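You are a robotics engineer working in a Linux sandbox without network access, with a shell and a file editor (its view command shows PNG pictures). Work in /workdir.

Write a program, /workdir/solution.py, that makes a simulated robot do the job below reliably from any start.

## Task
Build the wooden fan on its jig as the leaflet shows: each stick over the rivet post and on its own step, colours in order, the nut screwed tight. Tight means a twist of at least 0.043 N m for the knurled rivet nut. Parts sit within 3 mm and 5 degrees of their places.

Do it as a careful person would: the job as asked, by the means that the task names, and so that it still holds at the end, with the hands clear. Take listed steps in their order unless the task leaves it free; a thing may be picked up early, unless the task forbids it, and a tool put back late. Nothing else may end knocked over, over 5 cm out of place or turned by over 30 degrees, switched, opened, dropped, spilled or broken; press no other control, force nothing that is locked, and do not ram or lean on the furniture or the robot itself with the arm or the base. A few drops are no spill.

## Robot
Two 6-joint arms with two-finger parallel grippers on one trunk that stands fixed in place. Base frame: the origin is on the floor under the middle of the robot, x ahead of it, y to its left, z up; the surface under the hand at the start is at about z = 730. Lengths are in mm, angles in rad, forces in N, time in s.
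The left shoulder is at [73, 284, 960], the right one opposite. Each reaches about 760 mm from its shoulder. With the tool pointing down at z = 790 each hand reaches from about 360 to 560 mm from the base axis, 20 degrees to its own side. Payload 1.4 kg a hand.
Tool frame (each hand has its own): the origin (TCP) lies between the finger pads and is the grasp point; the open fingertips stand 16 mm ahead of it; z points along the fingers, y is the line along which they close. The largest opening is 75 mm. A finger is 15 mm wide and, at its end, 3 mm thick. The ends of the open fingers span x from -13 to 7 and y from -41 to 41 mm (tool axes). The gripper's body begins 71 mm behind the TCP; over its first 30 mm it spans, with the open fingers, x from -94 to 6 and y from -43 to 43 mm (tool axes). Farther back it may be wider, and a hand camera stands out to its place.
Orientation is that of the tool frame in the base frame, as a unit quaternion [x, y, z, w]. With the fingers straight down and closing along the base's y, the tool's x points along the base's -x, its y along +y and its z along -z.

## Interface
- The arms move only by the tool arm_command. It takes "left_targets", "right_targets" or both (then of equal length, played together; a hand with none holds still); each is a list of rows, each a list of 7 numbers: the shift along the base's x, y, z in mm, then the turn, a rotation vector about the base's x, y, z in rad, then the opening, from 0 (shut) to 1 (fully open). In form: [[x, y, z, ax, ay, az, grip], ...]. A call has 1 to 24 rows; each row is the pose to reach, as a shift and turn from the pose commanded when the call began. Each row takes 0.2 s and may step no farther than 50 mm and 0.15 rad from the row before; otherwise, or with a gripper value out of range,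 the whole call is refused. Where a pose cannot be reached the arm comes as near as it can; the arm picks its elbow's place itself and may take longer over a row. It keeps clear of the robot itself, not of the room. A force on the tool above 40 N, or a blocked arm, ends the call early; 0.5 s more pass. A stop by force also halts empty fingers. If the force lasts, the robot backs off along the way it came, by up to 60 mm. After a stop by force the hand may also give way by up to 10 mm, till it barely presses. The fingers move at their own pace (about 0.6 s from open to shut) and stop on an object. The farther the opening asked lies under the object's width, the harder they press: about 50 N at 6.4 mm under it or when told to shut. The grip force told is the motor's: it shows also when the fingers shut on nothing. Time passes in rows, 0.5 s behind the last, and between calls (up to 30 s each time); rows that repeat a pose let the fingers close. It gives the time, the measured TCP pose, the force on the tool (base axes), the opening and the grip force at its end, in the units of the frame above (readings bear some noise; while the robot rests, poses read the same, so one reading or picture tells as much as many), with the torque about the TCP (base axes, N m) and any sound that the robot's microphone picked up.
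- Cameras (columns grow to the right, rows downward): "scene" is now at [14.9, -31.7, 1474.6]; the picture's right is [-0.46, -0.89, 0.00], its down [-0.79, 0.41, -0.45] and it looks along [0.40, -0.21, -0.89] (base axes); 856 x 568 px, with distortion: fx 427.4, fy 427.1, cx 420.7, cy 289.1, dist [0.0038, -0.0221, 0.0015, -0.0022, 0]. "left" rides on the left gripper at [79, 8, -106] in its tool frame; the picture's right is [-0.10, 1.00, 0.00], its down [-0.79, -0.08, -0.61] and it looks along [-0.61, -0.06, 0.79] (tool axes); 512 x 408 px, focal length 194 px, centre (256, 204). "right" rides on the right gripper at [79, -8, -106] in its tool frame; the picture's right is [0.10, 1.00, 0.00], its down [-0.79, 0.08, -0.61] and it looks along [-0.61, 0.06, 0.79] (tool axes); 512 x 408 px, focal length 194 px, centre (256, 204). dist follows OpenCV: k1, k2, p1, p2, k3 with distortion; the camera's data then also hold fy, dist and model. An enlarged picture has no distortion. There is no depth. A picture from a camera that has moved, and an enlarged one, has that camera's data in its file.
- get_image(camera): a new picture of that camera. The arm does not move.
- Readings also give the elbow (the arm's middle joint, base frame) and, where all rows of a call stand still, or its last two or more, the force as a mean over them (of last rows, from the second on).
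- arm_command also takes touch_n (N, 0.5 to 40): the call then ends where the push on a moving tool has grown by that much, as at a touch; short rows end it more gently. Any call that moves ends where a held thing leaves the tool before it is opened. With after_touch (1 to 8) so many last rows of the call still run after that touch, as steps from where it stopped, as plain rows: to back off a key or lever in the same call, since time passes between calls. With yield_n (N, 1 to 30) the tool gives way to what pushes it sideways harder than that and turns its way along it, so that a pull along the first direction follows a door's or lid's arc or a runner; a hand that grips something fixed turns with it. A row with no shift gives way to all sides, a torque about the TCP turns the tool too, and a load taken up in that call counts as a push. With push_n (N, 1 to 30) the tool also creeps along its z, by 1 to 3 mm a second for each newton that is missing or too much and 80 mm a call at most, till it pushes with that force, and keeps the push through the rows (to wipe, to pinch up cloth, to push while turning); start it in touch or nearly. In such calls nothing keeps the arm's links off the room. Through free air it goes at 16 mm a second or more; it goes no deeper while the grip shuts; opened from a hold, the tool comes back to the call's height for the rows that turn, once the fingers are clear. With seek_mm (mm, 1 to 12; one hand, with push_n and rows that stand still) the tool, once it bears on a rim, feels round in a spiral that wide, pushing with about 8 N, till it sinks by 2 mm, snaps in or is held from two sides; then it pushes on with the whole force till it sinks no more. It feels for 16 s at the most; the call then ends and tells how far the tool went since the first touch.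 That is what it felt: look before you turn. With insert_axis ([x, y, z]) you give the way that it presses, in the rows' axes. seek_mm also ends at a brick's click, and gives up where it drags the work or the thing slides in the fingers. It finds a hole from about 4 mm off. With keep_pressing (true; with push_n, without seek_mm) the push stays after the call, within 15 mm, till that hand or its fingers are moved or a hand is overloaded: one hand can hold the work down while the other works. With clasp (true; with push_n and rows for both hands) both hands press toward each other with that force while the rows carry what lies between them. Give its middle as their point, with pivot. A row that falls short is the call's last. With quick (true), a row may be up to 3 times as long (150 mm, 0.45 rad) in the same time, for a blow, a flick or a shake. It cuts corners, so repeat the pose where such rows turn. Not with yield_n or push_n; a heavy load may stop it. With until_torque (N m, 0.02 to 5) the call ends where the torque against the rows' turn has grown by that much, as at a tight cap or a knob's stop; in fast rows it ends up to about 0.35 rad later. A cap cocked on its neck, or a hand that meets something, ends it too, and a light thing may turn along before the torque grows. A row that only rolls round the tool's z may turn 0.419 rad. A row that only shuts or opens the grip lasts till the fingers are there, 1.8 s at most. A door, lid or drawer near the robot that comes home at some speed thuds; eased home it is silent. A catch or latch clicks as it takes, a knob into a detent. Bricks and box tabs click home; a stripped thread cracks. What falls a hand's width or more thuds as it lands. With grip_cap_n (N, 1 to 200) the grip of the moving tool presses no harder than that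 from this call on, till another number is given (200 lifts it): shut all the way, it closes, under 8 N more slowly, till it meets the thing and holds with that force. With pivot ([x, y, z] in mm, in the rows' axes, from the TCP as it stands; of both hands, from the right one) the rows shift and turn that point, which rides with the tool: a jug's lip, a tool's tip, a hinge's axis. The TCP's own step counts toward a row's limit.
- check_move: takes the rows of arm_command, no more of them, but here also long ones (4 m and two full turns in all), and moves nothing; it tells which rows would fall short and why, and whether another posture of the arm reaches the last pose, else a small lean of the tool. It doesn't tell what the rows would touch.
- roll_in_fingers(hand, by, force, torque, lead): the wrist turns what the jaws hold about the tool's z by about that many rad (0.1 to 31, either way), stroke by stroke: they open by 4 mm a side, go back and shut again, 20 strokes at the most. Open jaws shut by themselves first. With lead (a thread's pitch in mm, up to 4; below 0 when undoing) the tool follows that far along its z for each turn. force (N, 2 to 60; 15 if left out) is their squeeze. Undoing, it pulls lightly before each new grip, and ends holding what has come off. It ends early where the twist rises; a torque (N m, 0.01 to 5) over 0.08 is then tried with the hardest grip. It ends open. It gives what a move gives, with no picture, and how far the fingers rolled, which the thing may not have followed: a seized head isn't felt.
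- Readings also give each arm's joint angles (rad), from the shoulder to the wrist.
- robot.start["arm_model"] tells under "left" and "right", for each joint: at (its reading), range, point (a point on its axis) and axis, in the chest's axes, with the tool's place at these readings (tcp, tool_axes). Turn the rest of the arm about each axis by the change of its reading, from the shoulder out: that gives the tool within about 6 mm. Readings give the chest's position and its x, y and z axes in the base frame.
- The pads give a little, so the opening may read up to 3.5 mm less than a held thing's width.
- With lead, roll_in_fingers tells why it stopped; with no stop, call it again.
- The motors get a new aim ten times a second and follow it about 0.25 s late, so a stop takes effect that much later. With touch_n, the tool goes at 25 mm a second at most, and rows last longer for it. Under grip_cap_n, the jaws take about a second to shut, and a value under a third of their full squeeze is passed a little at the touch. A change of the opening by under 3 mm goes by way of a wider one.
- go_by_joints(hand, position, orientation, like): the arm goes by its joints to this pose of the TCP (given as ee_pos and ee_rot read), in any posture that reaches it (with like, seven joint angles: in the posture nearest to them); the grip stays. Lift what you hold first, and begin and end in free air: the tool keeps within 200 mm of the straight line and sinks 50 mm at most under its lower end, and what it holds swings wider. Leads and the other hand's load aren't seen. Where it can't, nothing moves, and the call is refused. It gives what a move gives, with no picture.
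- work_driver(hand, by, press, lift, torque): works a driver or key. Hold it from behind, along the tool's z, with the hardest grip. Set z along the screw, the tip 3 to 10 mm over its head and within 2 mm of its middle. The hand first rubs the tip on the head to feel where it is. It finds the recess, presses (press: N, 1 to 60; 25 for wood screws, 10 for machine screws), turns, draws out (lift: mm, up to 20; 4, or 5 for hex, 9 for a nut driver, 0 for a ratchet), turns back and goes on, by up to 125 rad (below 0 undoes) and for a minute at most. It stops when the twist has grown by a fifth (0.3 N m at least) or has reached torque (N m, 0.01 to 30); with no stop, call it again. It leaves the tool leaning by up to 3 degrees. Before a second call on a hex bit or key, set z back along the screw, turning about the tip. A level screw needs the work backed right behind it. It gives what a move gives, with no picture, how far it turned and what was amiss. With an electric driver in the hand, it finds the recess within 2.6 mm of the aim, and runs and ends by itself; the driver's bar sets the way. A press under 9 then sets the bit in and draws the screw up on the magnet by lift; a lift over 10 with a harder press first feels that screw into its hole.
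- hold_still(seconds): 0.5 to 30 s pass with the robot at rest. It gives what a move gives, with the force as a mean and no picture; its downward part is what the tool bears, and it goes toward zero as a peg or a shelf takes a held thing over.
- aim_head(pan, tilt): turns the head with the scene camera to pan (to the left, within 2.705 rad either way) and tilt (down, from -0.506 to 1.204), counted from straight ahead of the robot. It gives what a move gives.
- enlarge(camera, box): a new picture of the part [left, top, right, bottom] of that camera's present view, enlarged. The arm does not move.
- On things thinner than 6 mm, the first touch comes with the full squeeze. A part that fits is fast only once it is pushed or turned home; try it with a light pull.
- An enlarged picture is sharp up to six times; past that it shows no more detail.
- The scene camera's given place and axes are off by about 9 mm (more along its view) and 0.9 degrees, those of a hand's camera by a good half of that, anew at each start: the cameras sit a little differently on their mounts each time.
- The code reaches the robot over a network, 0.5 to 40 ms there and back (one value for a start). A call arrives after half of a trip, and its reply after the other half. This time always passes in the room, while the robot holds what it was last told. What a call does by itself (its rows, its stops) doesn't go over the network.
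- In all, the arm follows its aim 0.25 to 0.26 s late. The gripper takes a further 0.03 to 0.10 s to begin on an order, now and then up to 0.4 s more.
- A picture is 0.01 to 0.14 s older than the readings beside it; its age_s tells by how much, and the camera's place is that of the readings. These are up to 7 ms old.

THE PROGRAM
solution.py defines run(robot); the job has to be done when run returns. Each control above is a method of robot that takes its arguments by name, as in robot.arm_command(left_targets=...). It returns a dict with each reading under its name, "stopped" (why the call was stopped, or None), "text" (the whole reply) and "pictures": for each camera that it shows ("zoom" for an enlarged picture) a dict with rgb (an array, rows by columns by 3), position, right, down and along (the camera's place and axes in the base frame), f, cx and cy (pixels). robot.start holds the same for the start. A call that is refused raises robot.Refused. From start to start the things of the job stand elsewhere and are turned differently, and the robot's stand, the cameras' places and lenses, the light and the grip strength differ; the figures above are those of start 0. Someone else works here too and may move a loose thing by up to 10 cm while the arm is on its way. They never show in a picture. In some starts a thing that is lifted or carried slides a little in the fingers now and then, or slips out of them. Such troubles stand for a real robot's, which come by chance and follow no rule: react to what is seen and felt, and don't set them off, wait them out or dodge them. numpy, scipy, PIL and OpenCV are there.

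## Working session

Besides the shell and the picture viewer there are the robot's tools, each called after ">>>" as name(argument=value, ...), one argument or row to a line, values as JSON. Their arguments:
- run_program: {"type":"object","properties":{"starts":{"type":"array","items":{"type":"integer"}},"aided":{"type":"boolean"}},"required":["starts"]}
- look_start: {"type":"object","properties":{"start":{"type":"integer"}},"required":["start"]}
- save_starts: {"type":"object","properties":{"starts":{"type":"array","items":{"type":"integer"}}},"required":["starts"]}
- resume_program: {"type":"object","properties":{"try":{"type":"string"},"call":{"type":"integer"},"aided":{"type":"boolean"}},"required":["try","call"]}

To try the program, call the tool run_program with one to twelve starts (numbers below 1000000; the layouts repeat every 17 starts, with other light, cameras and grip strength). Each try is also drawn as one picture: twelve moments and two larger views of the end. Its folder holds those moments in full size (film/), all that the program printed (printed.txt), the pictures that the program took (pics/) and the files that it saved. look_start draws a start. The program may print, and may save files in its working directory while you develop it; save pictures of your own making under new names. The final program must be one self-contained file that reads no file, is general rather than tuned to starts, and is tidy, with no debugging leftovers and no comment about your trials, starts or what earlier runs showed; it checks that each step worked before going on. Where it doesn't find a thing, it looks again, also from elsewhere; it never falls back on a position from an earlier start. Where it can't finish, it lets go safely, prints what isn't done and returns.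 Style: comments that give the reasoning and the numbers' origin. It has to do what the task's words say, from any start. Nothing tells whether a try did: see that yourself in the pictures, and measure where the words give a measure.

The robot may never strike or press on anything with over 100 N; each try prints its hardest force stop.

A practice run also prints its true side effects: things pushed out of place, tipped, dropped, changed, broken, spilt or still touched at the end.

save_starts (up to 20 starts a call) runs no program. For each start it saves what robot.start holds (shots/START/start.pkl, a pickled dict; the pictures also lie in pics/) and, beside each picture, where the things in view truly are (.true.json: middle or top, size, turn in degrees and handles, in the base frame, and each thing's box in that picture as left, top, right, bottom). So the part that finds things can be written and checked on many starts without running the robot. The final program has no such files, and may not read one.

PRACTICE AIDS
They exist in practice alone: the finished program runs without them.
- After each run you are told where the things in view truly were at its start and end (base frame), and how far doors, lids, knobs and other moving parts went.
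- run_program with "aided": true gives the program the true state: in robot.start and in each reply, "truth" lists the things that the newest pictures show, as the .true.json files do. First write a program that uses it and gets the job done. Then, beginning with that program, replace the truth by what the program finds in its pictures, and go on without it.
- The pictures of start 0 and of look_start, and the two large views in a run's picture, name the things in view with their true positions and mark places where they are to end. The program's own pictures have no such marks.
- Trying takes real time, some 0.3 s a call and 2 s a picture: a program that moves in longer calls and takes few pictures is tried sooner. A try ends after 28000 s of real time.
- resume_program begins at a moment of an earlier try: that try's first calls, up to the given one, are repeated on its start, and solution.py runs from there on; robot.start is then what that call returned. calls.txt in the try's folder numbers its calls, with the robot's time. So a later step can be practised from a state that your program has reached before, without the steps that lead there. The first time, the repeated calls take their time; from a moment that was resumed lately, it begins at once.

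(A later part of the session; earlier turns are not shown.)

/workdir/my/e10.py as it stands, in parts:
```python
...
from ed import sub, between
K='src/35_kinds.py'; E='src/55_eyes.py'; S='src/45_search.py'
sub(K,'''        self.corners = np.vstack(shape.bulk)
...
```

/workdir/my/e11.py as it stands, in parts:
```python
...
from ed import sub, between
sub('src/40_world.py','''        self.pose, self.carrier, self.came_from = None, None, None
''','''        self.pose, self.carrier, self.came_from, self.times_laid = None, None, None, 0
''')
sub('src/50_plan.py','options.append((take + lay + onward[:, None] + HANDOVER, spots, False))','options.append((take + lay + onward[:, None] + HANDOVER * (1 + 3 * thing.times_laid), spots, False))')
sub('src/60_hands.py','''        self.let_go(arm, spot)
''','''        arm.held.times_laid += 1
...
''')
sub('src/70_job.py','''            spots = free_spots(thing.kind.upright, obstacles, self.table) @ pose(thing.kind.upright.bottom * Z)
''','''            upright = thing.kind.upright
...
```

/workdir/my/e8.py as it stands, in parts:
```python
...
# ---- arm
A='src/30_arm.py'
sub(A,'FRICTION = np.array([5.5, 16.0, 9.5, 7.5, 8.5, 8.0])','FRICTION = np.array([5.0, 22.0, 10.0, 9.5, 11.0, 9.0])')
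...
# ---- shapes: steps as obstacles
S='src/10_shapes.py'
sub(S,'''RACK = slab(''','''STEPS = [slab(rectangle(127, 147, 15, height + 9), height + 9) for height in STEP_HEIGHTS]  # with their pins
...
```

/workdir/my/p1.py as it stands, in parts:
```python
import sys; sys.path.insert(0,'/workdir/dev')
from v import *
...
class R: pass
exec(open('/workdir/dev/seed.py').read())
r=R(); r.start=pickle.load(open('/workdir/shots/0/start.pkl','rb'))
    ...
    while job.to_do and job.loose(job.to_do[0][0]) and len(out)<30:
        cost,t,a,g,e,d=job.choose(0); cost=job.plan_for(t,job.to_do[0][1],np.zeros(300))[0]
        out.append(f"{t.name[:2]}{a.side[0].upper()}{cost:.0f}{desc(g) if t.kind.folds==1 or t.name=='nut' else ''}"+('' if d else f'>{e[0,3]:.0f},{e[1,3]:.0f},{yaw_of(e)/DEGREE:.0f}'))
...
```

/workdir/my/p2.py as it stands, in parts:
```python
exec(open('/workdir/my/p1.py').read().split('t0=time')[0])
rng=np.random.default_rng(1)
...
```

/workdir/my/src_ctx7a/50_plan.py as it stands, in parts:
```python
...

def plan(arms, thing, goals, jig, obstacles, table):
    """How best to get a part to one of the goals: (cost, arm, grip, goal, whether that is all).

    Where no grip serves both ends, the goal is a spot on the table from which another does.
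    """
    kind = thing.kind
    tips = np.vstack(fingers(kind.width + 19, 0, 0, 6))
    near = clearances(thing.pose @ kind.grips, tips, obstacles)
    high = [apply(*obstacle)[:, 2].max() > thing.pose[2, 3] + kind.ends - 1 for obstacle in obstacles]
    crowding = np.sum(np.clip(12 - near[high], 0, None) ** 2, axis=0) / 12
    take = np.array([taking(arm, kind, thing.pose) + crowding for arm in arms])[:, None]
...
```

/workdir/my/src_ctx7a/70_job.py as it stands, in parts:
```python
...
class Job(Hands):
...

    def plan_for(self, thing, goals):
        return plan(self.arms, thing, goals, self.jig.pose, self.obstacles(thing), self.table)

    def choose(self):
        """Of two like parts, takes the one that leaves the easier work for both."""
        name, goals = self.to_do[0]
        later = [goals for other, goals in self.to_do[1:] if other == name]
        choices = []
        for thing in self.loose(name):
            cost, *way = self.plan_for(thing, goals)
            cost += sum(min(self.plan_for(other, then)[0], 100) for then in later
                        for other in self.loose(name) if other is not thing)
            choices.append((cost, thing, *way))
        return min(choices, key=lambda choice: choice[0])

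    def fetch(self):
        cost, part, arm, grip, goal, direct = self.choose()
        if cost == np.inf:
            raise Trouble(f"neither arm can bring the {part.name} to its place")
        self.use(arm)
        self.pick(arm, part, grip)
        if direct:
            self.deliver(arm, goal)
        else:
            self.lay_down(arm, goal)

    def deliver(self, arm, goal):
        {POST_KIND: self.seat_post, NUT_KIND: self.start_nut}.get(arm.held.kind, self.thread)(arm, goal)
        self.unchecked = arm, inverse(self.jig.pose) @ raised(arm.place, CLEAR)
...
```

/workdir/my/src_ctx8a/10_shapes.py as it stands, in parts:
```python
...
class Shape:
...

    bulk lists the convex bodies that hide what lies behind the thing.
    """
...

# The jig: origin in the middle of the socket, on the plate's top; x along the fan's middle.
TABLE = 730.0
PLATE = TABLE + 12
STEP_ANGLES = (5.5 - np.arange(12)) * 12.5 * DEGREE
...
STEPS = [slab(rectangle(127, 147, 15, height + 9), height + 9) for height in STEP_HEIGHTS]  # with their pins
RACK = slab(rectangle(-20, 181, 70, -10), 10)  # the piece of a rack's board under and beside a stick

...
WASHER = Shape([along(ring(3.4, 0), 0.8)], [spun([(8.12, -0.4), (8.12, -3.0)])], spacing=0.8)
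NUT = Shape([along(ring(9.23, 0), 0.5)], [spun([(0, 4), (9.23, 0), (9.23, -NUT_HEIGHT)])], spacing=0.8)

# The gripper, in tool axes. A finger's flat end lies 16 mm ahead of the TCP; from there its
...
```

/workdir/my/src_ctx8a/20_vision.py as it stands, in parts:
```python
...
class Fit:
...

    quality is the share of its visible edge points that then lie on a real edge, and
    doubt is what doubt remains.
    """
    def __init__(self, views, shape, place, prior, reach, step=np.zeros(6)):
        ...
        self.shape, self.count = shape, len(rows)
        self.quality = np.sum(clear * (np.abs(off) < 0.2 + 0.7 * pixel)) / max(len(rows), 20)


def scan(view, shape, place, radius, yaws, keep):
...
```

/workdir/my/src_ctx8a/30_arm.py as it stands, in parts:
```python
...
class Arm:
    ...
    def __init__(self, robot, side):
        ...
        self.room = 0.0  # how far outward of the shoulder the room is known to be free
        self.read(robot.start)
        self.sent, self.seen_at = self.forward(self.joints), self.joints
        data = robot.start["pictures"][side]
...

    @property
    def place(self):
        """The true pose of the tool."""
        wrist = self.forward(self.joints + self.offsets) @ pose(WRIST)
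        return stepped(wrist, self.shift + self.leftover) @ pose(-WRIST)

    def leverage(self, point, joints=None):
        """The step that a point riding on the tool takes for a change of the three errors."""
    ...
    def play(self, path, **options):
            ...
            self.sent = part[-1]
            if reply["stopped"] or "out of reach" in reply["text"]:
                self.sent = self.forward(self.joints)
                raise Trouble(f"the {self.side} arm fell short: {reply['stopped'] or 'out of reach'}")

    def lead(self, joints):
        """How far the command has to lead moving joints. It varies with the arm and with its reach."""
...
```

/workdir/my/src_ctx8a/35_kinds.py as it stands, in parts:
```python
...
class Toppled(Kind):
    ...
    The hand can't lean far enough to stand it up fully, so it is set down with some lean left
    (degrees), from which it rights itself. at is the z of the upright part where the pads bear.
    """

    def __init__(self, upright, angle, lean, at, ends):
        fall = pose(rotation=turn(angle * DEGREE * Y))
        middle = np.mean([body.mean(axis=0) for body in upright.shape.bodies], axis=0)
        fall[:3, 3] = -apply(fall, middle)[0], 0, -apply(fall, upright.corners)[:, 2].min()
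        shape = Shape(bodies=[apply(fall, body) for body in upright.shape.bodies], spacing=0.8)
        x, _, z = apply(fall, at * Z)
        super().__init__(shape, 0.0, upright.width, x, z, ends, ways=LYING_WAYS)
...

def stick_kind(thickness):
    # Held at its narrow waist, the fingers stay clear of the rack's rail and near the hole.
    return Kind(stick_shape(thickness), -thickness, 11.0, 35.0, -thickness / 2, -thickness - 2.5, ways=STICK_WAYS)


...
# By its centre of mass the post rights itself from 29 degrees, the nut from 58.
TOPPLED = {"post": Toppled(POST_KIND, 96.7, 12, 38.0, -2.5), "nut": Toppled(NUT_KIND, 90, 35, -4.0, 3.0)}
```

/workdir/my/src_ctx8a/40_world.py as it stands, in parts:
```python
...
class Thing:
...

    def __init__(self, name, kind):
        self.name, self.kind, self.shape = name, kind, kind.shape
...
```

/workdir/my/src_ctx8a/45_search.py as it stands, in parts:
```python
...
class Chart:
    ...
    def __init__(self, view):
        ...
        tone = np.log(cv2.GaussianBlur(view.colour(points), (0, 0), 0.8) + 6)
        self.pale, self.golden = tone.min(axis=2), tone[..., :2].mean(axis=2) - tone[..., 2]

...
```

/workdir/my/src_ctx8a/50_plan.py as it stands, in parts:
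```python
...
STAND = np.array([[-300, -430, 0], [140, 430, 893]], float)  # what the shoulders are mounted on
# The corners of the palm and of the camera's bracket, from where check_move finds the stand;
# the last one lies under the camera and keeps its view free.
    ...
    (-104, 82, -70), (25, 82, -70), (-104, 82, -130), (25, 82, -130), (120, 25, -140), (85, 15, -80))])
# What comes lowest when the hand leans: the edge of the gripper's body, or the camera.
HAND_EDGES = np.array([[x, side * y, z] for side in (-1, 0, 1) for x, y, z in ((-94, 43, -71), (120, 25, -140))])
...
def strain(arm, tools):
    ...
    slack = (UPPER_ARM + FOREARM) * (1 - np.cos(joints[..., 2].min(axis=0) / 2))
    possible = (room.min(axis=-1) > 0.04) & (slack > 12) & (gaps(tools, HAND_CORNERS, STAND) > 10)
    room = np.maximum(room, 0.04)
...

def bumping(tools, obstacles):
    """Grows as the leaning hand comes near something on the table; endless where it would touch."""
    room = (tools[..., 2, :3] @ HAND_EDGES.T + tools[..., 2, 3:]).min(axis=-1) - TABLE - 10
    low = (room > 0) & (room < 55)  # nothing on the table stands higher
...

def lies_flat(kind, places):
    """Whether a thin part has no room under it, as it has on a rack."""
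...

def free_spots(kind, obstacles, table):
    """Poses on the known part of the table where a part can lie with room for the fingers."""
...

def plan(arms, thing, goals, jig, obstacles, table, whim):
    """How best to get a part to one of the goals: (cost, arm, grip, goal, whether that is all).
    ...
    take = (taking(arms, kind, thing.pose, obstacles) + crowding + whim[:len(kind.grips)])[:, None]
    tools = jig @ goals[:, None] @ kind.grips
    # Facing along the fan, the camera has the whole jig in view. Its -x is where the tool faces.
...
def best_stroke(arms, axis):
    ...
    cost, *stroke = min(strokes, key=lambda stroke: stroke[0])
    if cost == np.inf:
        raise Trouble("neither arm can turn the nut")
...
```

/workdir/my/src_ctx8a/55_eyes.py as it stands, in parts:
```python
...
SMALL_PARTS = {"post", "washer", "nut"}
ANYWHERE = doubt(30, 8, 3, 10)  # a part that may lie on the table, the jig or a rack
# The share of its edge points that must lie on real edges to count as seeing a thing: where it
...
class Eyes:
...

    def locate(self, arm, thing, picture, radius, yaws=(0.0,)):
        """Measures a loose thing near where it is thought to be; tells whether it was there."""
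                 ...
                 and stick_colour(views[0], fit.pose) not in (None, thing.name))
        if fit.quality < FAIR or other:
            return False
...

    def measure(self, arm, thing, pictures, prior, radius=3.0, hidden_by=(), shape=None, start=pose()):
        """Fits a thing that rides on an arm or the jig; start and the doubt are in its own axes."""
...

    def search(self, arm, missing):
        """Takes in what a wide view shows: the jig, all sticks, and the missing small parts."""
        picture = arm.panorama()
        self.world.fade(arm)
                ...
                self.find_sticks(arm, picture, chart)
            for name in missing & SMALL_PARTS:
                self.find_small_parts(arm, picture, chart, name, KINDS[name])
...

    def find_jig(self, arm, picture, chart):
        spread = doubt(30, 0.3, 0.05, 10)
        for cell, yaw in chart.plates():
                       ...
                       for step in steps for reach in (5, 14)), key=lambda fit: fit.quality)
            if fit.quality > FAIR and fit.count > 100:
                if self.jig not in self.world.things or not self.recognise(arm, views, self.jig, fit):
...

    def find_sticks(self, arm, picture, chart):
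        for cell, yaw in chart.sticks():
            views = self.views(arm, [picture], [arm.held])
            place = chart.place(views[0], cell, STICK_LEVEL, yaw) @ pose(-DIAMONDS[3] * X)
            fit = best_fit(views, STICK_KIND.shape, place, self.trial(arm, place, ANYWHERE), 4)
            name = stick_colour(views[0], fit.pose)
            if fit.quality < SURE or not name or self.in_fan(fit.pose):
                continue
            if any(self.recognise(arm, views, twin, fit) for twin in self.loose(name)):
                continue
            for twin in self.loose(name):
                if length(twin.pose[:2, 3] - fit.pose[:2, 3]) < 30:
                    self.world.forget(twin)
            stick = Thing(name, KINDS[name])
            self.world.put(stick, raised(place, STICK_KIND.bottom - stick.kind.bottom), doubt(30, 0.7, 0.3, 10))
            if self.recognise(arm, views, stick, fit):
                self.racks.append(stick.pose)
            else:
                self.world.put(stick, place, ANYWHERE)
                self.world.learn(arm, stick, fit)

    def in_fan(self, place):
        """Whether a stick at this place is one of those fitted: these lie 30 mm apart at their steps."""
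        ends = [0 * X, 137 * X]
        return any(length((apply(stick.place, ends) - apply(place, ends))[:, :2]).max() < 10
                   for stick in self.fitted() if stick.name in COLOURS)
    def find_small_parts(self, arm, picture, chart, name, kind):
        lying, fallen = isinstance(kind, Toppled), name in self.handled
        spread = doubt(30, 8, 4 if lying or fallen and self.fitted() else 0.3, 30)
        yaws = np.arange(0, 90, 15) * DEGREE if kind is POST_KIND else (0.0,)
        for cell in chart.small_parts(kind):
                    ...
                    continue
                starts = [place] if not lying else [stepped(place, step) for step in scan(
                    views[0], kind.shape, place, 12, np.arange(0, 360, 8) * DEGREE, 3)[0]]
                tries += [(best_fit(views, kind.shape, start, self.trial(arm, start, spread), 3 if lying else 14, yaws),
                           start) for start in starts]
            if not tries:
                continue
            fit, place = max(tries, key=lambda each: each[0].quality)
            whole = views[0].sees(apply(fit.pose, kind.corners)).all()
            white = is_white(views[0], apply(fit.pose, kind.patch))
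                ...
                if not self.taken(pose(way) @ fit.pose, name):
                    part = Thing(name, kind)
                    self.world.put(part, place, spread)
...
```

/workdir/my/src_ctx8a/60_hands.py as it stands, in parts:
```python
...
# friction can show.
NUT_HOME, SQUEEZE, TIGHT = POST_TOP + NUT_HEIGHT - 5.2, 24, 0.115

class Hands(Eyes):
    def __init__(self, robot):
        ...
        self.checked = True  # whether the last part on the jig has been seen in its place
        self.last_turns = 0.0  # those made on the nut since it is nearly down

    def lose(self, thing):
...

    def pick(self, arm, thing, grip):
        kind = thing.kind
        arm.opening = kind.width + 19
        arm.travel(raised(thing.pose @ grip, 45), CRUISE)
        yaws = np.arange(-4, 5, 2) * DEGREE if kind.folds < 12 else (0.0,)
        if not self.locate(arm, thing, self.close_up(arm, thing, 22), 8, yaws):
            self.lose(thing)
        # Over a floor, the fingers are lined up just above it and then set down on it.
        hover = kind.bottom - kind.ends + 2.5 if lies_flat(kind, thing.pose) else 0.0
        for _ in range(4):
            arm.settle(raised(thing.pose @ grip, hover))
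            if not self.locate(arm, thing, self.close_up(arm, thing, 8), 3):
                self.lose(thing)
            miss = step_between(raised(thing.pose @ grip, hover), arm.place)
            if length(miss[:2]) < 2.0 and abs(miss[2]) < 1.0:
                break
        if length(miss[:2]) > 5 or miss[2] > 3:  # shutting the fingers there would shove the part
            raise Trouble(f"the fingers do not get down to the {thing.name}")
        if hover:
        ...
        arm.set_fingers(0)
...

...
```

```bash
cd /workdir; python3 my/p1.py 0 1 3 6 11 12 13 15 > my/p1_old.txt 2>&1; cat > my/e1.py <<'E'
import sys; sys.path.insert(0,'/workdir/dev')
from ed import *
# shapes
between('src/10_shapes.py','    bulk lists the convex bodies that hide','\n\n# The jig: origin','''    bulk lists the convex bodies that hide what lies behind the thing, and marks the outlines
    that show from one side only, each with the direction that it faces.
    """

    def __init__(self, lines=(), bodies=(), bulk=(), marks=(), spacing=1.0):
        self.lines, self.bodies, self.marks, self.spacing = list(lines), list(bodies), marks, spacing
        self.bulk = list(bulk) or self.bodies

    def edges(self, eye):
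        outlines = [contour(body, eye) for body in self.bodies]
        outlines += [mark for mark, facing in self.marks if unit(eye - mark[0]) @ facing > 0.3]
        return np.vstack(self.lines + [along(outline, self.spacing) for outline in outlines])
''')
sub('src/10_shapes.py','''[spun([(0, 4), (9.23, 0), (9.23, -NUT_HEIGHT)])], spacing=0.8)''','''[spun([(0, 4), (9.23, 0), (9.23, -NUT_HEIGHT)])],
            marks=[(ring(3.3, -NUT_HEIGHT), -Z)], spacing=0.8)''')
sub('src/10_shapes.py','rectangle(-20, 181, 70, -10)','rectangle(-20, 181, 77, -10)')
sub('src/20_vision.py','''    quality is the share of its visible edge points that then lie on a real edge, and
    doubt is what doubt remains.''','''    quality is the share of its visible edge points that then lie on a real edge, evidence is
    how many more do than don't, and doubt is what doubt remains.''')
sub('src/20_vision.py','''/ max(len(rows), 20)
''','''/ max(len(rows), 20)
        self.evidence = (2 * self.quality - 1) * self.count
''')
# arm
sub('src/30_arm.py','''        self.read(robot.start)
''','''        self.shunned = []  # the tool poses that have led to a setback
        self.read(robot.start)
''')
sub('src/30_arm.py','''            if reply["stopped"] or "out of reach" in reply["text"]:
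                self.sent = self.forward(self.joints)
''','''            if reply["stopped"] or "out of reach" in reply["text"]:
                self.sent = self.forward(self.joints)
                if "left the tool" not in reply["text"]:
                    self.shunned.append(self.forward(last + self.offsets))
''')
# kinds
sub('src/35_kinds.py','''        shape = Shape(bodies=[apply(fall, body) for body in upright.shape.bodies], spacing=0.8)
''','''        shape = Shape(bodies=[apply(fall, body) for body in upright.shape.bodies], spacing=0.8,
                      marks=[(apply(fall, mark), fall[:3, :3] @ facing) for mark, facing in upright.shape.marks])
''')
# world
between('src/40_world.py','    def __init__(self, name, kind):','    @property\n    def place','''    def __init__(self, name, kind, strayed=False):
        self.name, self.kind, self.strayed = name, kind, strayed  # strayed: it may lie just as it fell
        self.pose, self.carrier, self.came_from, self.times_laid = None, None, None, 0

    @property
    def shape(self):
        return self.kind.shape

    @property
    def lies_flat(self):
        """Whether the fingers may find no room under a thin part, as they do on a rack."""
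        on_rack = not self.strayed and abs(self.pose[2, 3] + self.kind.bottom - RAILS) < 3
        return self.kind.ends < self.kind.bottom and not on_rack

''')
sub('src/45_search.py','tone[..., :2].mean(axis=2) - tone[..., 2]','tone[..., :2].min(axis=2) - tone[..., 2]')
# plan
between('src/50_plan.py','# The corners of the palm','# What comes lowest','''# Points round the palm and the camera's bracket, from where check_move finds the stand;
# the last one lies under the camera and keeps its view free.
HAND_CORNERS = np.array([[x, side * y, z] for side in (-1, 1) for x, y, z in (
    *((x, 82, z) for x in (-104, -40, 25) for z in (-70, -130)), (-104, 27, -70), (120, 25, -140), (85, 15, -80))])
''')
between('src/50_plan.py','    possible = (room.min','\n\ndef bumping','''    stand = gaps(tools, HAND_CORNERS, STAND)
    possible = (room.min(axis=-1) > 0.04) & (slack > 12) & (stand > 10)
    room = np.maximum(room, 0.04)
    cost = (np.sum(0.06 / room / (room + 0.15), axis=-1) + (28 / np.maximum(slack, 12)) ** 2
            + np.clip(35 - stand, 0, None) ** 2 / 150)
    # Two hands with their cameras need some 280 mm between their wrists.
    wrists = (tools @ pose(WRIST))[..., :2, 3]
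    cost += np.clip(280 - length(wrists - apply(arm.other.rest, WRIST)[:2]), 0, None) / 5
    # Beyond the outermost thing there may be a wall, and one of glass does not show. The
    # forearm's end stands some 60 mm out from the wrist.
    outward = (arm.sign * (tools[..., 1, :3] @ HAND_CORNERS.T + tools[..., 1, 3:] - arm.base[1])).max(axis=-1)
    cost += np.clip(outward - arm.room - 50, 0, None) / 8
    cost += np.clip(arm.sign * (wrists[..., 1] - arm.base[1]) + 60 - arm.room, 0, None) / 2.5
    for tool in arm.shunned:
        apart = ((tools - tool) @ np.c_[HAND_CORNERS[::4], np.ones(len(HAND_CORNERS[::4]))].T)[..., :2, :]
        cost += 6 * np.exp(-np.mean(apart ** 2, axis=(-1, -2)) / 35 ** 2)
    return np.where(possible, cost, np.inf)
''')
between('src/50_plan.py','def lies_flat','def free_spots','''def taking(arms, kind, places, obstacles, flat=True):
    """The cost of each arm and grip on a part at these places. On a floor, a rolled hand grips badly."""
    tools = places[..., None, :, :] @ kind.grips
    costs = kind.costs + bumping(tools, obstacles) + 4 * flat * np.abs(kind.rolls)
    return np.array([costs + strain(arm, tools) for arm in arms])


def finger_room(thing, tools, points, obstacles):
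    """The gaps between points on the fingers and each obstacle that reaches up to their ends."""
    ends = thing.pose[2, 3] + max(thing.kind.ends, thing.kind.bottom if thing.strayed else -np.inf)
    high = [apply(*obstacle)[:, 2].max() > ends - 1 for obstacle in obstacles]
    return clearances(tools, points, obstacles)[high]


''')
between('src/50_plan.py','def plan(arms','    tools = jig @ goals','''def plan(arms, thing, goals, jig, obstacles, table):
    """How best to get a part to one of the goals: (cost, arm, grip, goal, whether that is all).

    Where no grip serves both ends, the goal is a spot on the table from which another does.
    """
    kind = thing.kind
    near = finger_room(thing, thing.pose @ kind.grips, np.vstack(fingers(thing.opening, 0, 0, 6)), obstacles)
    crowding = np.sum(np.clip(12 - near, 0, None) ** 2, axis=0) / 12
    take = (taking(arms, kind, thing.pose, obstacles, thing.lies_flat) + crowding)[:, None]
''')
sub('src/40_world.py','''    @property
    def lies_flat''','''    @property
    def opening(self):
        """How wide the fingers come down on it; what has fallen often lies close to something else."""
        return self.kind.width + (8 if self.strayed else 19)

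    @property
    def lies_flat''')
# eyes
sub('src/55_eyes.py','ANYWHERE = doubt(30, 8, 3, 10)','ANYWHERE = doubt(30, 8, 4, 10)')
sub('src/55_eyes.py','''    def locate(self, arm''','''    def enough(self, thing):
        """The quality that a fit needs. The sticks on the jig have some play, and so blur its shape."""
        return FAIR - 0.006 * len(self.fitted()) * (thing is self.jig)

    def locate(self, arm''')
sub('src/55_eyes.py','if fit.quality < FAIR or other:','if fit.quality < self.enough(thing) or other:')
sub('src/55_eyes.py','if fit.quality > FAIR and fit.count > 100:','if fit.quality > self.enough(self.jig) and fit.count > 100:')
sub('src/55_eyes.py','''    def measure(self, arm''','''    def reconsider(self, arm, thing, picture):
        """From afar, a lying nut looks much alike from both ends, and much like one that stands."""
        views, prior = self.views(arm, [picture]), self.trial(arm, thing.pose, doubt(4, 4, 2, 6))
        upright = thing.kind.upright
        standing = best_fit(views, upright.shape, level(thing.pose[:3, 3] - upright.bottom * Z), prior, 12)
        lying, turned = (best_fit(views, thing.shape, thing.pose @ level(yaw=yaw), prior, 8) for yaw in (0, np.pi))
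        if standing.quality > 0.88:
            thing.kind, thing.pose = upright, level(standing.pose[:3, 3])
        elif turned.evidence > lying.evidence:
            thing.pose = turned.pose
        else:
            return
        raise Trouble(f"the {thing.name} lies otherwise than it seemed")

    def measure(self, arm''')
between('src/55_eyes.py','    def search(self','        picture = arm.panorama()','''    def search(self, arm, missing, thorough):
        """Takes in what a wide view shows: the jig, all sticks, and the missing small parts.

        A thorough search also looks for those that have fallen over.
        """
''')
between('src/55_eyes.py','            for name in missing & SMALL_PARTS:','\n    def find_jig','''            for name in sorted(missing & SMALL_PARTS, reverse=True):
                self.find_small_parts(arm, picture, chart, name, KINDS[name])
            for name, kind in TOPPLED.items():
                if thorough and name in missing and not self.loose(name):
                    self.find_small_parts(arm, picture, chart, name, kind)
''')
between('src/55_eyes.py','    def find_sticks','\n    def in_fan','''    def find_sticks(self, arm, picture, chart):
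        for cell, yaw in chart.sticks():
            views, tries = self.views(arm, [picture], [arm.held]), []
            for z in (STICK_LEVEL, TABLE + 4, PLATE + 22)[:3 if self.handled else 1]:
                place = chart.place(views[0], cell, z, yaw) @ pose(-DIAMONDS[3] * X)
                tries.append((best_fit(views, STICK_KIND.shape, place, self.trial(arm, place, ANYWHERE), 4), place))
            fit, place = max(tries, key=lambda each: each[0].quality)
            name = stick_colour(views[0], fit.pose)
            if fit.quality < SURE or not name or self.in_fan(fit.pose):
                continue
            if any(self.recognise(arm, views, twin, each) for twin in self.loose(name) for each, _ in tries):
                continue
            for twin in self.loose(name):
                if length(twin.pose[:2, 3] - fit.pose[:2, 3]) < 30:
                    self.world.forget(twin)
            # Until something has been picked up, a stick most likely lies on a rack's rails.
            stick = Thing(name, KINDS[name])
            self.world.put(stick, raised(place, STICK_KIND.bottom - stick.kind.bottom), doubt(30, 0.7, 0.3, 10))
            stick.strayed = bool(self.handled) or not self.recognise(arm, views, stick, fit)
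            if stick.strayed:
                self.world.put(stick, place, ANYWHERE)
                self.world.learn(arm, stick, fit)
            else:
                self.racks.append(stick.pose)
''')
sub('src/55_eyes.py','''        spread = doubt(30, 8, 4 if lying or fallen and self.fitted() else 0.3, 30)
''','''        spread = doubt(30, 8, 6 if lying else 4 if fallen and self.fitted() else 0.3, 30)
''')
between('src/55_eyes.py','                starts = [place] if not lying','                tries += [(best_fit(views, kind','''                starts = [place]
                if lying:
                    steps = scan(views[0], kind.shape, place, 14, np.arange(0, 360, 8) * DEGREE, 3)[0]
                    starts = [stepped(place, step) @ other for step in steps for other in kind.likewise]
''')
sub('src/55_eyes.py','''            fit, place = max(tries, key=lambda each: each[0].quality)
            whole =''','''            fit, place = max(tries, key=lambda each: each[0].evidence if lying else each[0].quality)
            whole =''')
sub('src/55_eyes.py','part = Thing(name, kind)','part = Thing(name, kind, fallen)')
sub('src/35_kinds.py','''    (degrees), from which it rights itself. at is the z of the upright part where the pads bear.
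    """

    def __init__(self, upright, angle, lean, at, ends):''','''    (degrees), from which it rights itself. at is the z of the upright part where the pads bear.
    other is a turn (degrees) in which it may also lie, with much the same outline.
    """

    def __init__(self, upright, angle, lean, at, ends, other):''')
sub('src/35_kinds.py','''@ back


def stick''','''@ back
        self.likewise = [pose(), pose(rotation=turn(other * DEGREE))]


def stick''')
sub('src/35_kinds.py','''TOPPLED = {"post": Toppled(POST_KIND, 96.7, 12, 38.0, -2.5), "nut": Toppled(NUT_KIND, 90, 35, -4.0, 3.0)}''','''# The post's foot may lie on the edge of a board.
TOPPLED = {"post": Toppled(POST_KIND, 96.7, 12, 38.0, -2.5, 12 * Y),
           "nut": Toppled(NUT_KIND, 90, 35, -4.0, 3.0, 180 * Z)}''')
# hands
between('src/60_hands.py','    def pick(self','        held[1, 3] = 0','''    def pick(self, arm, thing, grip):
        kind = thing.kind
        arm.opening = thing.opening
        arm.travel(raised(thing.pose @ grip, 45), CRUISE)
        yaws = np.arange(-4, 5, 2) * DEGREE if kind.folds < 12 else (0.0,)
        picture = self.close_up(arm, thing, 22)
        if not self.locate(arm, thing, picture, 8, yaws):
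            self.lose(thing)
        if kind is TOPPLED["nut"]:
            self.reconsider(arm, thing, picture)
        # Over a floor, the fingers are lined up just above it and then set down on it.
        hover = kind.bottom - kind.ends + 2.5 if thing.lies_flat else 0.0
        for _ in range(4):
            arm.settle(raised(thing.pose @ grip, hover))
            if not self.locate(arm, thing, self.close_up(arm, thing, 8), 3):
                arm.shunned.append(arm.place)
                self.lose(thing)
            miss = step_between(raised(thing.pose @ grip, hover), arm.place)
            if length(miss[:2]) < 2.0 and abs(miss[2]) < 1.0:
                break
        self.hemmed_in = thing.strayed  # till the fingers hold it
        if length(miss[:2]) > 5 or miss[2] > 3:  # shutting the fingers there would shove the part
            arm.shunned.append(arm.place)
            raise Trouble(f"the fingers do not get down to the {thing.name}")
        if hover:
            arm.sink(raised(thing.pose @ grip, hover - 5), 1.2)
        held = inverse(arm.place) @ thing.pose
        arm.set_fingers(0)
        if not self.holds(arm, kind):
            arm.set_fingers(thing.opening)
            self.lose(thing)
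        self.hemmed_in = False
''')
sub('src/60_hands.py','''    def aim(self, arm, goal):''','''    def drag(self, arm, thing, grip, way):
        """Presses the shut fingertips on a part and draws it 25 mm along a level way."""
        self.hemmed_in, arm.opening = False, 0
        arm.travel(raised(thing.pose @ grip, 45), CRUISE)
        if not self.locate(arm, thing, self.close_up(arm, thing, 22), 8):
            self.lose(thing)
        # Behind its middle, they roll a round part ahead of them.
        kind, behind = thing.kind, pose(-0.3 * thing.kind.width * way)
        tool = raised(behind @ thing.pose @ grip, 2 * kind.middle - kind.bottom - kind.ends)
        arm.settle(raised(tool, 3))
        arm.sink(raised(tool, -5), 1.2)
        arm.sink(pose(25 * way) @ raised(tool, -5), 4)
        arm.move(raised(arm.place, CLEAR), 8)
        self.world.forget(thing)

    def aim(self, arm, goal):''')
sub('src/60_hands.py','''        self.last_turns = 0.0  # those made on the nut since it is nearly down
''','''        self.hemmed_in = False  # whether the fingers have failed to get round a fallen part
        self.last_turns, self.slips = 0.0, 0  # those on the nut since it is nearly down
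''')
between('src/60_hands.py','        middle, slips = (first','        ready = level','''        middle, binding = (first + last) / 2, 0
''')
between('src/60_hands.py','        for _ in range(60):','            step = self.offset(arm, nut)','''        for stroke in range(45):
''')
between('src/60_hands.py','            down = nut.pose','            axis = self.jig.pose @ level(nut','''            # Its height is seen to within 1.2 mm. So a nut this low has little more than three
            # turns left, and fingers that went round four times have slipped, felt or not.
            down = nut.pose[2, 3] < NUT_HOME + 2.2
            if down and (self.slips >= 3 or self.last_turns > 4):
                return arm.move(raised(arm.place, CLEAR), 8)
            # Slipping fingers roll off the nut in a long stroke. What twist they show depends
            # on where among the flutes they stop, so the short strokes differ.
            short = binding or self.slips or nut.pose[2, 3] < NUT_HOME + 1.5
            half = min(first - middle, 0.5 + 0.08 * (stroke % 3) if short else np.pi)
            if binding >= 4 and not down:  # a nut that binds while it is still high up is turned back
                half, binding = middle - first, 0
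''')
between('src/60_hands.py','            slips = slips + 1 if','            self.last_turns +=','''            binding = binding + 1 if gripped and arm.twist > TIGHT else 0
            self.slips += down and binding > 0
''')
sub('src/60_hands.py','''        mouth = self.over_post(arm, goal)
        self.see_held(arm, self.line_up''','''        mouth, self.last_turns, self.slips = self.over_post(arm, goal), 0.0, 0
        self.see_held(arm, self.line_up''')
sub('src/60_hands.py','NUT_HOME, SQUEEZE, TIGHT = POST_TOP + NUT_HEIGHT - 5.2,','NUT_HOME, SQUEEZE, TIGHT = POST_TOP + NUT_HEIGHT - 5.2,')
sub('src/60_hands.py','''        part.carrier = carrier
''','''        part.carrier, part.strayed = carrier, False
''')
# job
sub('src/70_job.py','SETBACKS = 8 ','SETBACKS = 12 ')
sub('src/70_job.py','self.vain_rounds, self.chance = 0, np.random.default_rng(0)','self.vain_rounds = 0')
sub('src/70_job.py','self.search(arm, self.missing())','self.search(arm, self.missing(), count > 4 or not first)')
sub('src/70_job.py','def plan_for(self, thing, goals, whim):','def plan_for(self, thing, goals):')
sub('src/70_job.py','obstacles, self.table, whim)','obstacles, self.table)')
between('src/70_job.py','    def choose(self','        if cost == np.inf:','''    def choose(self):
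        """Of two like parts, takes one that lies in the way, else the one that leaves the easier work."""
        name, goals = self.to_do[0]
        later, choices = [goals for other, goals in self.to_do[1:] if other == name], []
        for thing in [thing for thing in self.loose(name) if thing.strayed or thing.times_laid] or self.loose(name):
            cost, *way = self.plan_for(thing, goals)
            cost += sum(min(self.plan_for(other, then)[0], 100) for then in later
                        for other in self.loose(name) if other is not thing)
            choices.append((cost, thing, *way))
        return min(choices, key=lambda choice: choice[0])

    def make_room(self, part, setbacks):
        """Drags a part toward the side where a finger has the more room; the sides take turns in a tie."""
        obstacles = self.obstacles(part)
        costs = taking(self.arms, part.kind, part.pose, obstacles) + 2 * part.kind.costs
        arm, grip = np.unravel_index(np.argmin(costs), costs.shape)
        tool, sides = part.pose @ part.kind.grips[grip], (-1, 1)[::(-1) ** (setbacks % 2)]
        side = max(sides, key=lambda side: finger_room(
            part, tool, np.array([[0, side * 22, TIP]]), obstacles).min(initial=20))
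        self.use(self.arms[arm])
        self.drag(self.working, part, part.kind.grips[grip], side * unit(tool[:3, 1] * (X + Y)))

    def fetch(self, setbacks):
        cost, part, arm, grip, goal, direct = self.choose()
''')
sub('src/70_job.py','''        self.direct = direct and not''','''        if self.hemmed_in and part.strayed:
            return self.make_room(part, setbacks)
        self.direct = direct and not''')
sub('my/p1.py','job.choose(0); cost=job.plan_for(t,job.to_do[0][1],np.zeros(300))[0]','job.choose(); cost=job.plan_for(t,job.to_do[0][1])[0]')
E
python3 my/e1.py && dev/build.sh && python3 my/p1.py 0 1 3 6 11 12 13 15 > my/p1_new.txt 2>&1; paste -d'\n' my/p1_old.txt my/p1_new.txt | cut -c1-330
```

```text
0 poR1 waR1 guR1 reL8(-8,-10) orL8(-8,-15) yeR1 grR2(0,5) blR1 blL17(8,5)>258,-134,-90 blR2(-8,0) grL17(8,5)>258,-134,-90 grR2(-8,0) yeL17(8,5)>258,-134,-90 yeR2(-8,0) orR1 reR1 guL17(8,5)>258,-134,-90 guR2(-8,0) waL7>258,-79,0 waR1 nuR4R(4,0) y-60 | right  465 300
0 poR3 waL6>258,-79,0 waR1 guR1 reL7(-8,-10) orL7(-8,-15) yeR1 grR2(0,5) blR1 blL15(8,5)>258,-134,-90 blR2(-8,0) grL16(8,5)>258,-134,-90 grR2(-8,0) yeL15(8,5)>258,-134,-90 yeR2(-8,0) orR1 reR1 guL15(8,5)>258,-134,-90 guR2(-8,0) waR1 nuR8R(4,0) y-60 | right  465 300
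1 poL7 waL1 guR1 reL1 orL1 yeL1 grL2 blL2(8,0) blR1 grR1 yeR1 orR1 reR1 guL3(8,0) waR1 | right  480 315
1 poL5 waL1 guR1 reL1 orL1 yeL1 grL2 blL2(8,0) blR1 grR1 yeR1 orR1 reR1 guL3(8,0) waR1 | right  480 315
3 poL6 waR5 guR6(8,10) reR4(0,10) orR4(-8,5) yeR3(-8,5) grR9>313,-53,0 grL1 blL1 blR10R(16,0) grL3 yeL1 orL2(-8,0) reL2(-8,0) guL5(-8,-5) waL1 nuR14(-31,0)>258,-53,0 y-15 nuL2 y45 | left  510 345
3 poL4 waR5 guR6(8,10) reR4(0,10) orR4(-8,5) yeR3(-8,5) grL1 blL1 blR9>298,-54,0 blL4(-8,0) grR9>298,-54,0 grL4(-8,0) yeL1 orL2 reL2 guL6(-8,-5) waL1 nuR17(-32,0)>273,-54,0 y0 nuL2 y45 | left  510 345
6 poL8 waL2 guL8>272,-90,-10 guR2(-8,0) reR1 orR1 yeR2 grR9(0,10)>304,-168,20 grR2(8,0) blR2(8,0) blL3(-8,0) grL12(0,10)>270,289,80 grL2 yeL10 orL4(0,-10) reL5(8,-10) guR4(8,5) waR1 nuR2R y120 | right (8,0) 390 225
6 poL8 waL2 guR3(-8,0) reR1 orR1 yeR2 grR9(0,10)>302,-163,10 grR2(8,0) blR2(8,0) blL3(-8,0) grL12(0,10)>270,289,80 grL2 yeL10 orL3(8,-5) reL4(8,-10) guL8(16,-5) waR1 nuR2R y120 | right (8,0) 390 225
11 poL9 waL8>230,-69,0 waR11 guL15R(8,10) reL5(-8,-5) orL6(-8,-10) yeL13(0,-10) grL20R(-8,10) blL16(8,-15) blR1 grR2(0,5) yeR1 orR1 reR1 guR1 waR1 nuR7 y30 | right  465 300
11 poL10 waL9 guR1 reL3(-8,-5) orL4(-8,-10) yeL11(0,-10) grR2(0,5) blL15(8,-15) blR1 grL40(24,15)>500,-64,-90 grR2(-8,0) yeR1 orR1 reR1 guR23R(24,-5) waR1 nuR9(-11,0)>305,-429,0 y45 nuR1R y60 | right  465 300
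12 poL4 waL4 guL7(-8,0) reL4(-8,-5) orL4(-8,-5) yeL9(-8,0)>224,-25,-60 yeR1 grR2(8,5) blL9(-8,0)>224,-25,-60 blR1 blR1 grL11(-8,5)>224,-25,-60 grR1 yeR1 orR1 reR1 guR1 waR1 | right  465 300
12 poL6 waL4 guL5(-8,0) reL2(-8,-5) orL3(-8,-5) yeR1 grR2(8,5) blR1 blL9(-8,0)>244,-24,-70 blR3(-8,0) grL12(-8,5)>244,-24,-70 grR3(-8,0) yeL9(-8,0)>244,-24,-70 yeR3(-8,0) orR1 reR1 guR1 waR1 | right  465 300
13 poL11>282,20,0 poR1 waL5>282,-10,0 waR1 guL5(-8,-5) reL6(-8,-10) orL7(0,-15) yeL9(8,0)>280,-100,-60 yeR1 grR3(8,5) blL9(8,0)>280,-100,-60 blR1 blR1 grL10(8,5)>280,-100,-60 grR1 yeR2(0,5) orR1 reR1 guR1 waR1 nuR1 y30 | right  465 300
13 poL9>290,20,0 poR1 waL5>290,-10,0 waR1 guL5(-8,-5) reL6(-8,-10) orL7(8,0)>273,-100,-60 orR1 yeL7(8,0)>273,-100,-60 yeR1 grR3(8,5) blL7(8,0)>273,-100,-60 blR1 blR1 grL8(8,5)>273,-100,-60 grR1 yeR2(0,5) orR1 reR1 guR1 waR1 nuR1 y30 | right  465 300
15 poR1 waR3 guL12(0,5)>242,-93,-70 guR1 reR1 orL12>242,-93,-70 orR1 yeL13(8,5)>242,-93,-70 yeR1 grL17(8,10)>263,-122,-80 grR1 blL12>242,-93,-70 blR1 blR1 grR8(16,10) yeR4(16,5) orR1 reL12>242,-93,-70 reR1 guR2(8,5) waR1 | right  450 285
15 poR1 waR3 guL10>242,-94,-70 guR1 reL10>242,-94,-70 reR1 orL10>242,-94,-70 orR1 yeL12(8,5)>263,-122,-80 yeR1 grL14(8,10)>278,-122,-80 grR1 blL10>242,-94,-70 blR1 blR1 grR8(16,10) yeR4(16,5) orR1 reR1 guR2(8,5) waR1 | right  450 285
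166.31173300743103
189.25961017608643
```

```bash
cd /workdir; cat > my/e2.py <<'E'
import sys; sys.path.insert(0,'/workdir/dev')
from ed import *
between('src/50_plan.py','    # Beyond the outermost thing there','    for tool in arm.shunned','''    # Beyond the stand and the outermost thing there may be a wall, and one of glass does not
    # show. The forearm's end stands some 60 mm out from the wrist.
    wall = max(arm.sign * arm.base[1] + arm.room, STAND[1, 1])
    outward = (arm.sign * (tools[..., 1, :3] @ HAND_CORNERS.T + tools[..., 1, 3:])).max(axis=-1)
    cost += np.clip(outward - wall - 50, 0, None) / 8 + np.clip(arm.sign * wrists[..., 1] + 60 - wall, 0, None) / 2.5
''')
sub('dev/seed.py','NUTS','NUTS',1)
E
python3 my/e2.py; grep -n "NUTS *=" dev/seed.py | cut -c1-250; (python3 my/p1.py 11 15 12 2 4 5 > my/p1_a.txt 2>&1 &  python3 my/p1.py 7 8 9 10 14 16 > my/p1_b.txt 2>&1; wait); cat my/p1_a.txt my/p1_b.txt | cut -c1-300
```

```text
2:NUTS = {0: (207, -411), 2: (457, -437), 3: (178, -205), 6: (535, -160), 7: (369, -272), 9: (640, -270), 10: (330, -264), 13: (322, -88), 11: (305, -735)}
11 poL10 waL7 guR1 reL3(-8,-5) orL4(0,-10) yeL9(0,-10) grL16R(-8,10) blL11(8,-15) blR1 grR2(0,5) yeR1 orR1 reR1 guL17(24,15)>500,-64,-90 guR2(-8,0) waR1 nuR9(-11,0)>305,-429,0 y45 nuR1R y60 | right  465 300
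15 poR1 waR3 guL8(8,0)>242,-94,-70 guR1 reL7(8,-5)>242,-94,-70 reR1 orL7(8,-5)>242,-94,-70 orR1 yeL9(16,5)>278,-122,-80 yeR1 grL11(16,10)>278,-122,-80 grR1 blL8(8,-5)>242,-94,-70 blR1 blR1 grR8(16,10) yeR4(16,5) orR1 reR1 guR2(8,5) waR1 | right  450 285
12 poL4 waL4 guL5(-8,0) reL2(0,-5) orL2(0,-5) yeL5(8,-5) grR2(8,5) blL6(16,-10) blR1 grL9(24,0) yeR1 orR1 reR1 guR1 waR1 | right  465 300
2 poL10 waL2 guL2 reL1 orL2(0,-5) yeR3(8,5) grR5(8,10) blL3(8,-5) blR2(8,0) grL11(16,10) yeL5(16,5) orR1 reR1 guR1 waR1 nuR12R(0,0) y90 | right (8,0) 480 315
4 poL4 waL2 guR1 reL2(-8,0) orL1 yeL2 grL5 blL2(0,-5) blR1 grR3(0,5) yeR1 orR1 reR1 guL3(16,0) waR1 | right  450 300
5 poL2 waR2 guL2(-8,0) reL2(-8,-5) orL3(0,-5) yeL8(8,0) grL11(-8,10)>307,178,-60 grL3(8,0) blL7(8,-5) blR4(16,5) grR5(8,10) yeR3(8,5) orR2(0,5) reR2(0,5) guR3(-8,0) waL2 | left (8,0) 420 255
90.7227828502655
7 poL2 waL2 guL2 reL1 orL2(0,-5) yeR3(8,5) grL13(0,10)>301,136,-70 grL3(8,0) blL3(8,-5) blR2(8,0) grR5(0,10) yeL6(16,5) orR1 reR1 guR1 waR1 nuR25 y0 | right (8,0) 480 315
8 poR7 waL2 guR1 reL2 orL1 yeL2(0,-5) grL3(8,-5) blL3(8,-5) blR1 grR1 yeR1 orR1 reR1 guL5(16,5) waR1 | right  480 315
9 poL3 waL2 guL2 reL1 orL2(0,-5) yeR3(8,5) grR4(8,10) blL3(8,-5) blR2(8,0) grL11(16,10) yeL5(16,5) orR1 reR1 guR1 waR1 nuR30(32,0)>354,-98,0 y0 nuR1 y0 | right (8,0) 480 315
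10 poL6>307,-9,0 poR1 waL5>307,-9,0 waR1 guL6(-8,0) reL4(0,-10) orL6(8,-10) yeR3(8,5) grL14(8,15)>331,-65,-80 grR2 blL8(8,0)>331,-65,-80 blR2 blR1 grR6(0,15) yeL9(8,5)>331,-65,-80 yeR2 orR1 reR1 guR1 waR1 nuR1 y0 | right  465 300
14 poL2 waL2 guL3(-8,0) reL1 orL1 yeL3(8,0) grL5(8,0) blL3(8,-5) blR1 grR3(0,10) yeR1(0,5) orR1 reR1 guR1 waR1 | right  480 315
16 poL2 waL1 guR1 reR1 orL1 yeL1 grL4(8,5) blL2(0,-5) blR1 grR2(0,5) yeR1 orR1 reL3(16,0) guL3(16,0) waR1 | right  465 300
33.55503559112549
```

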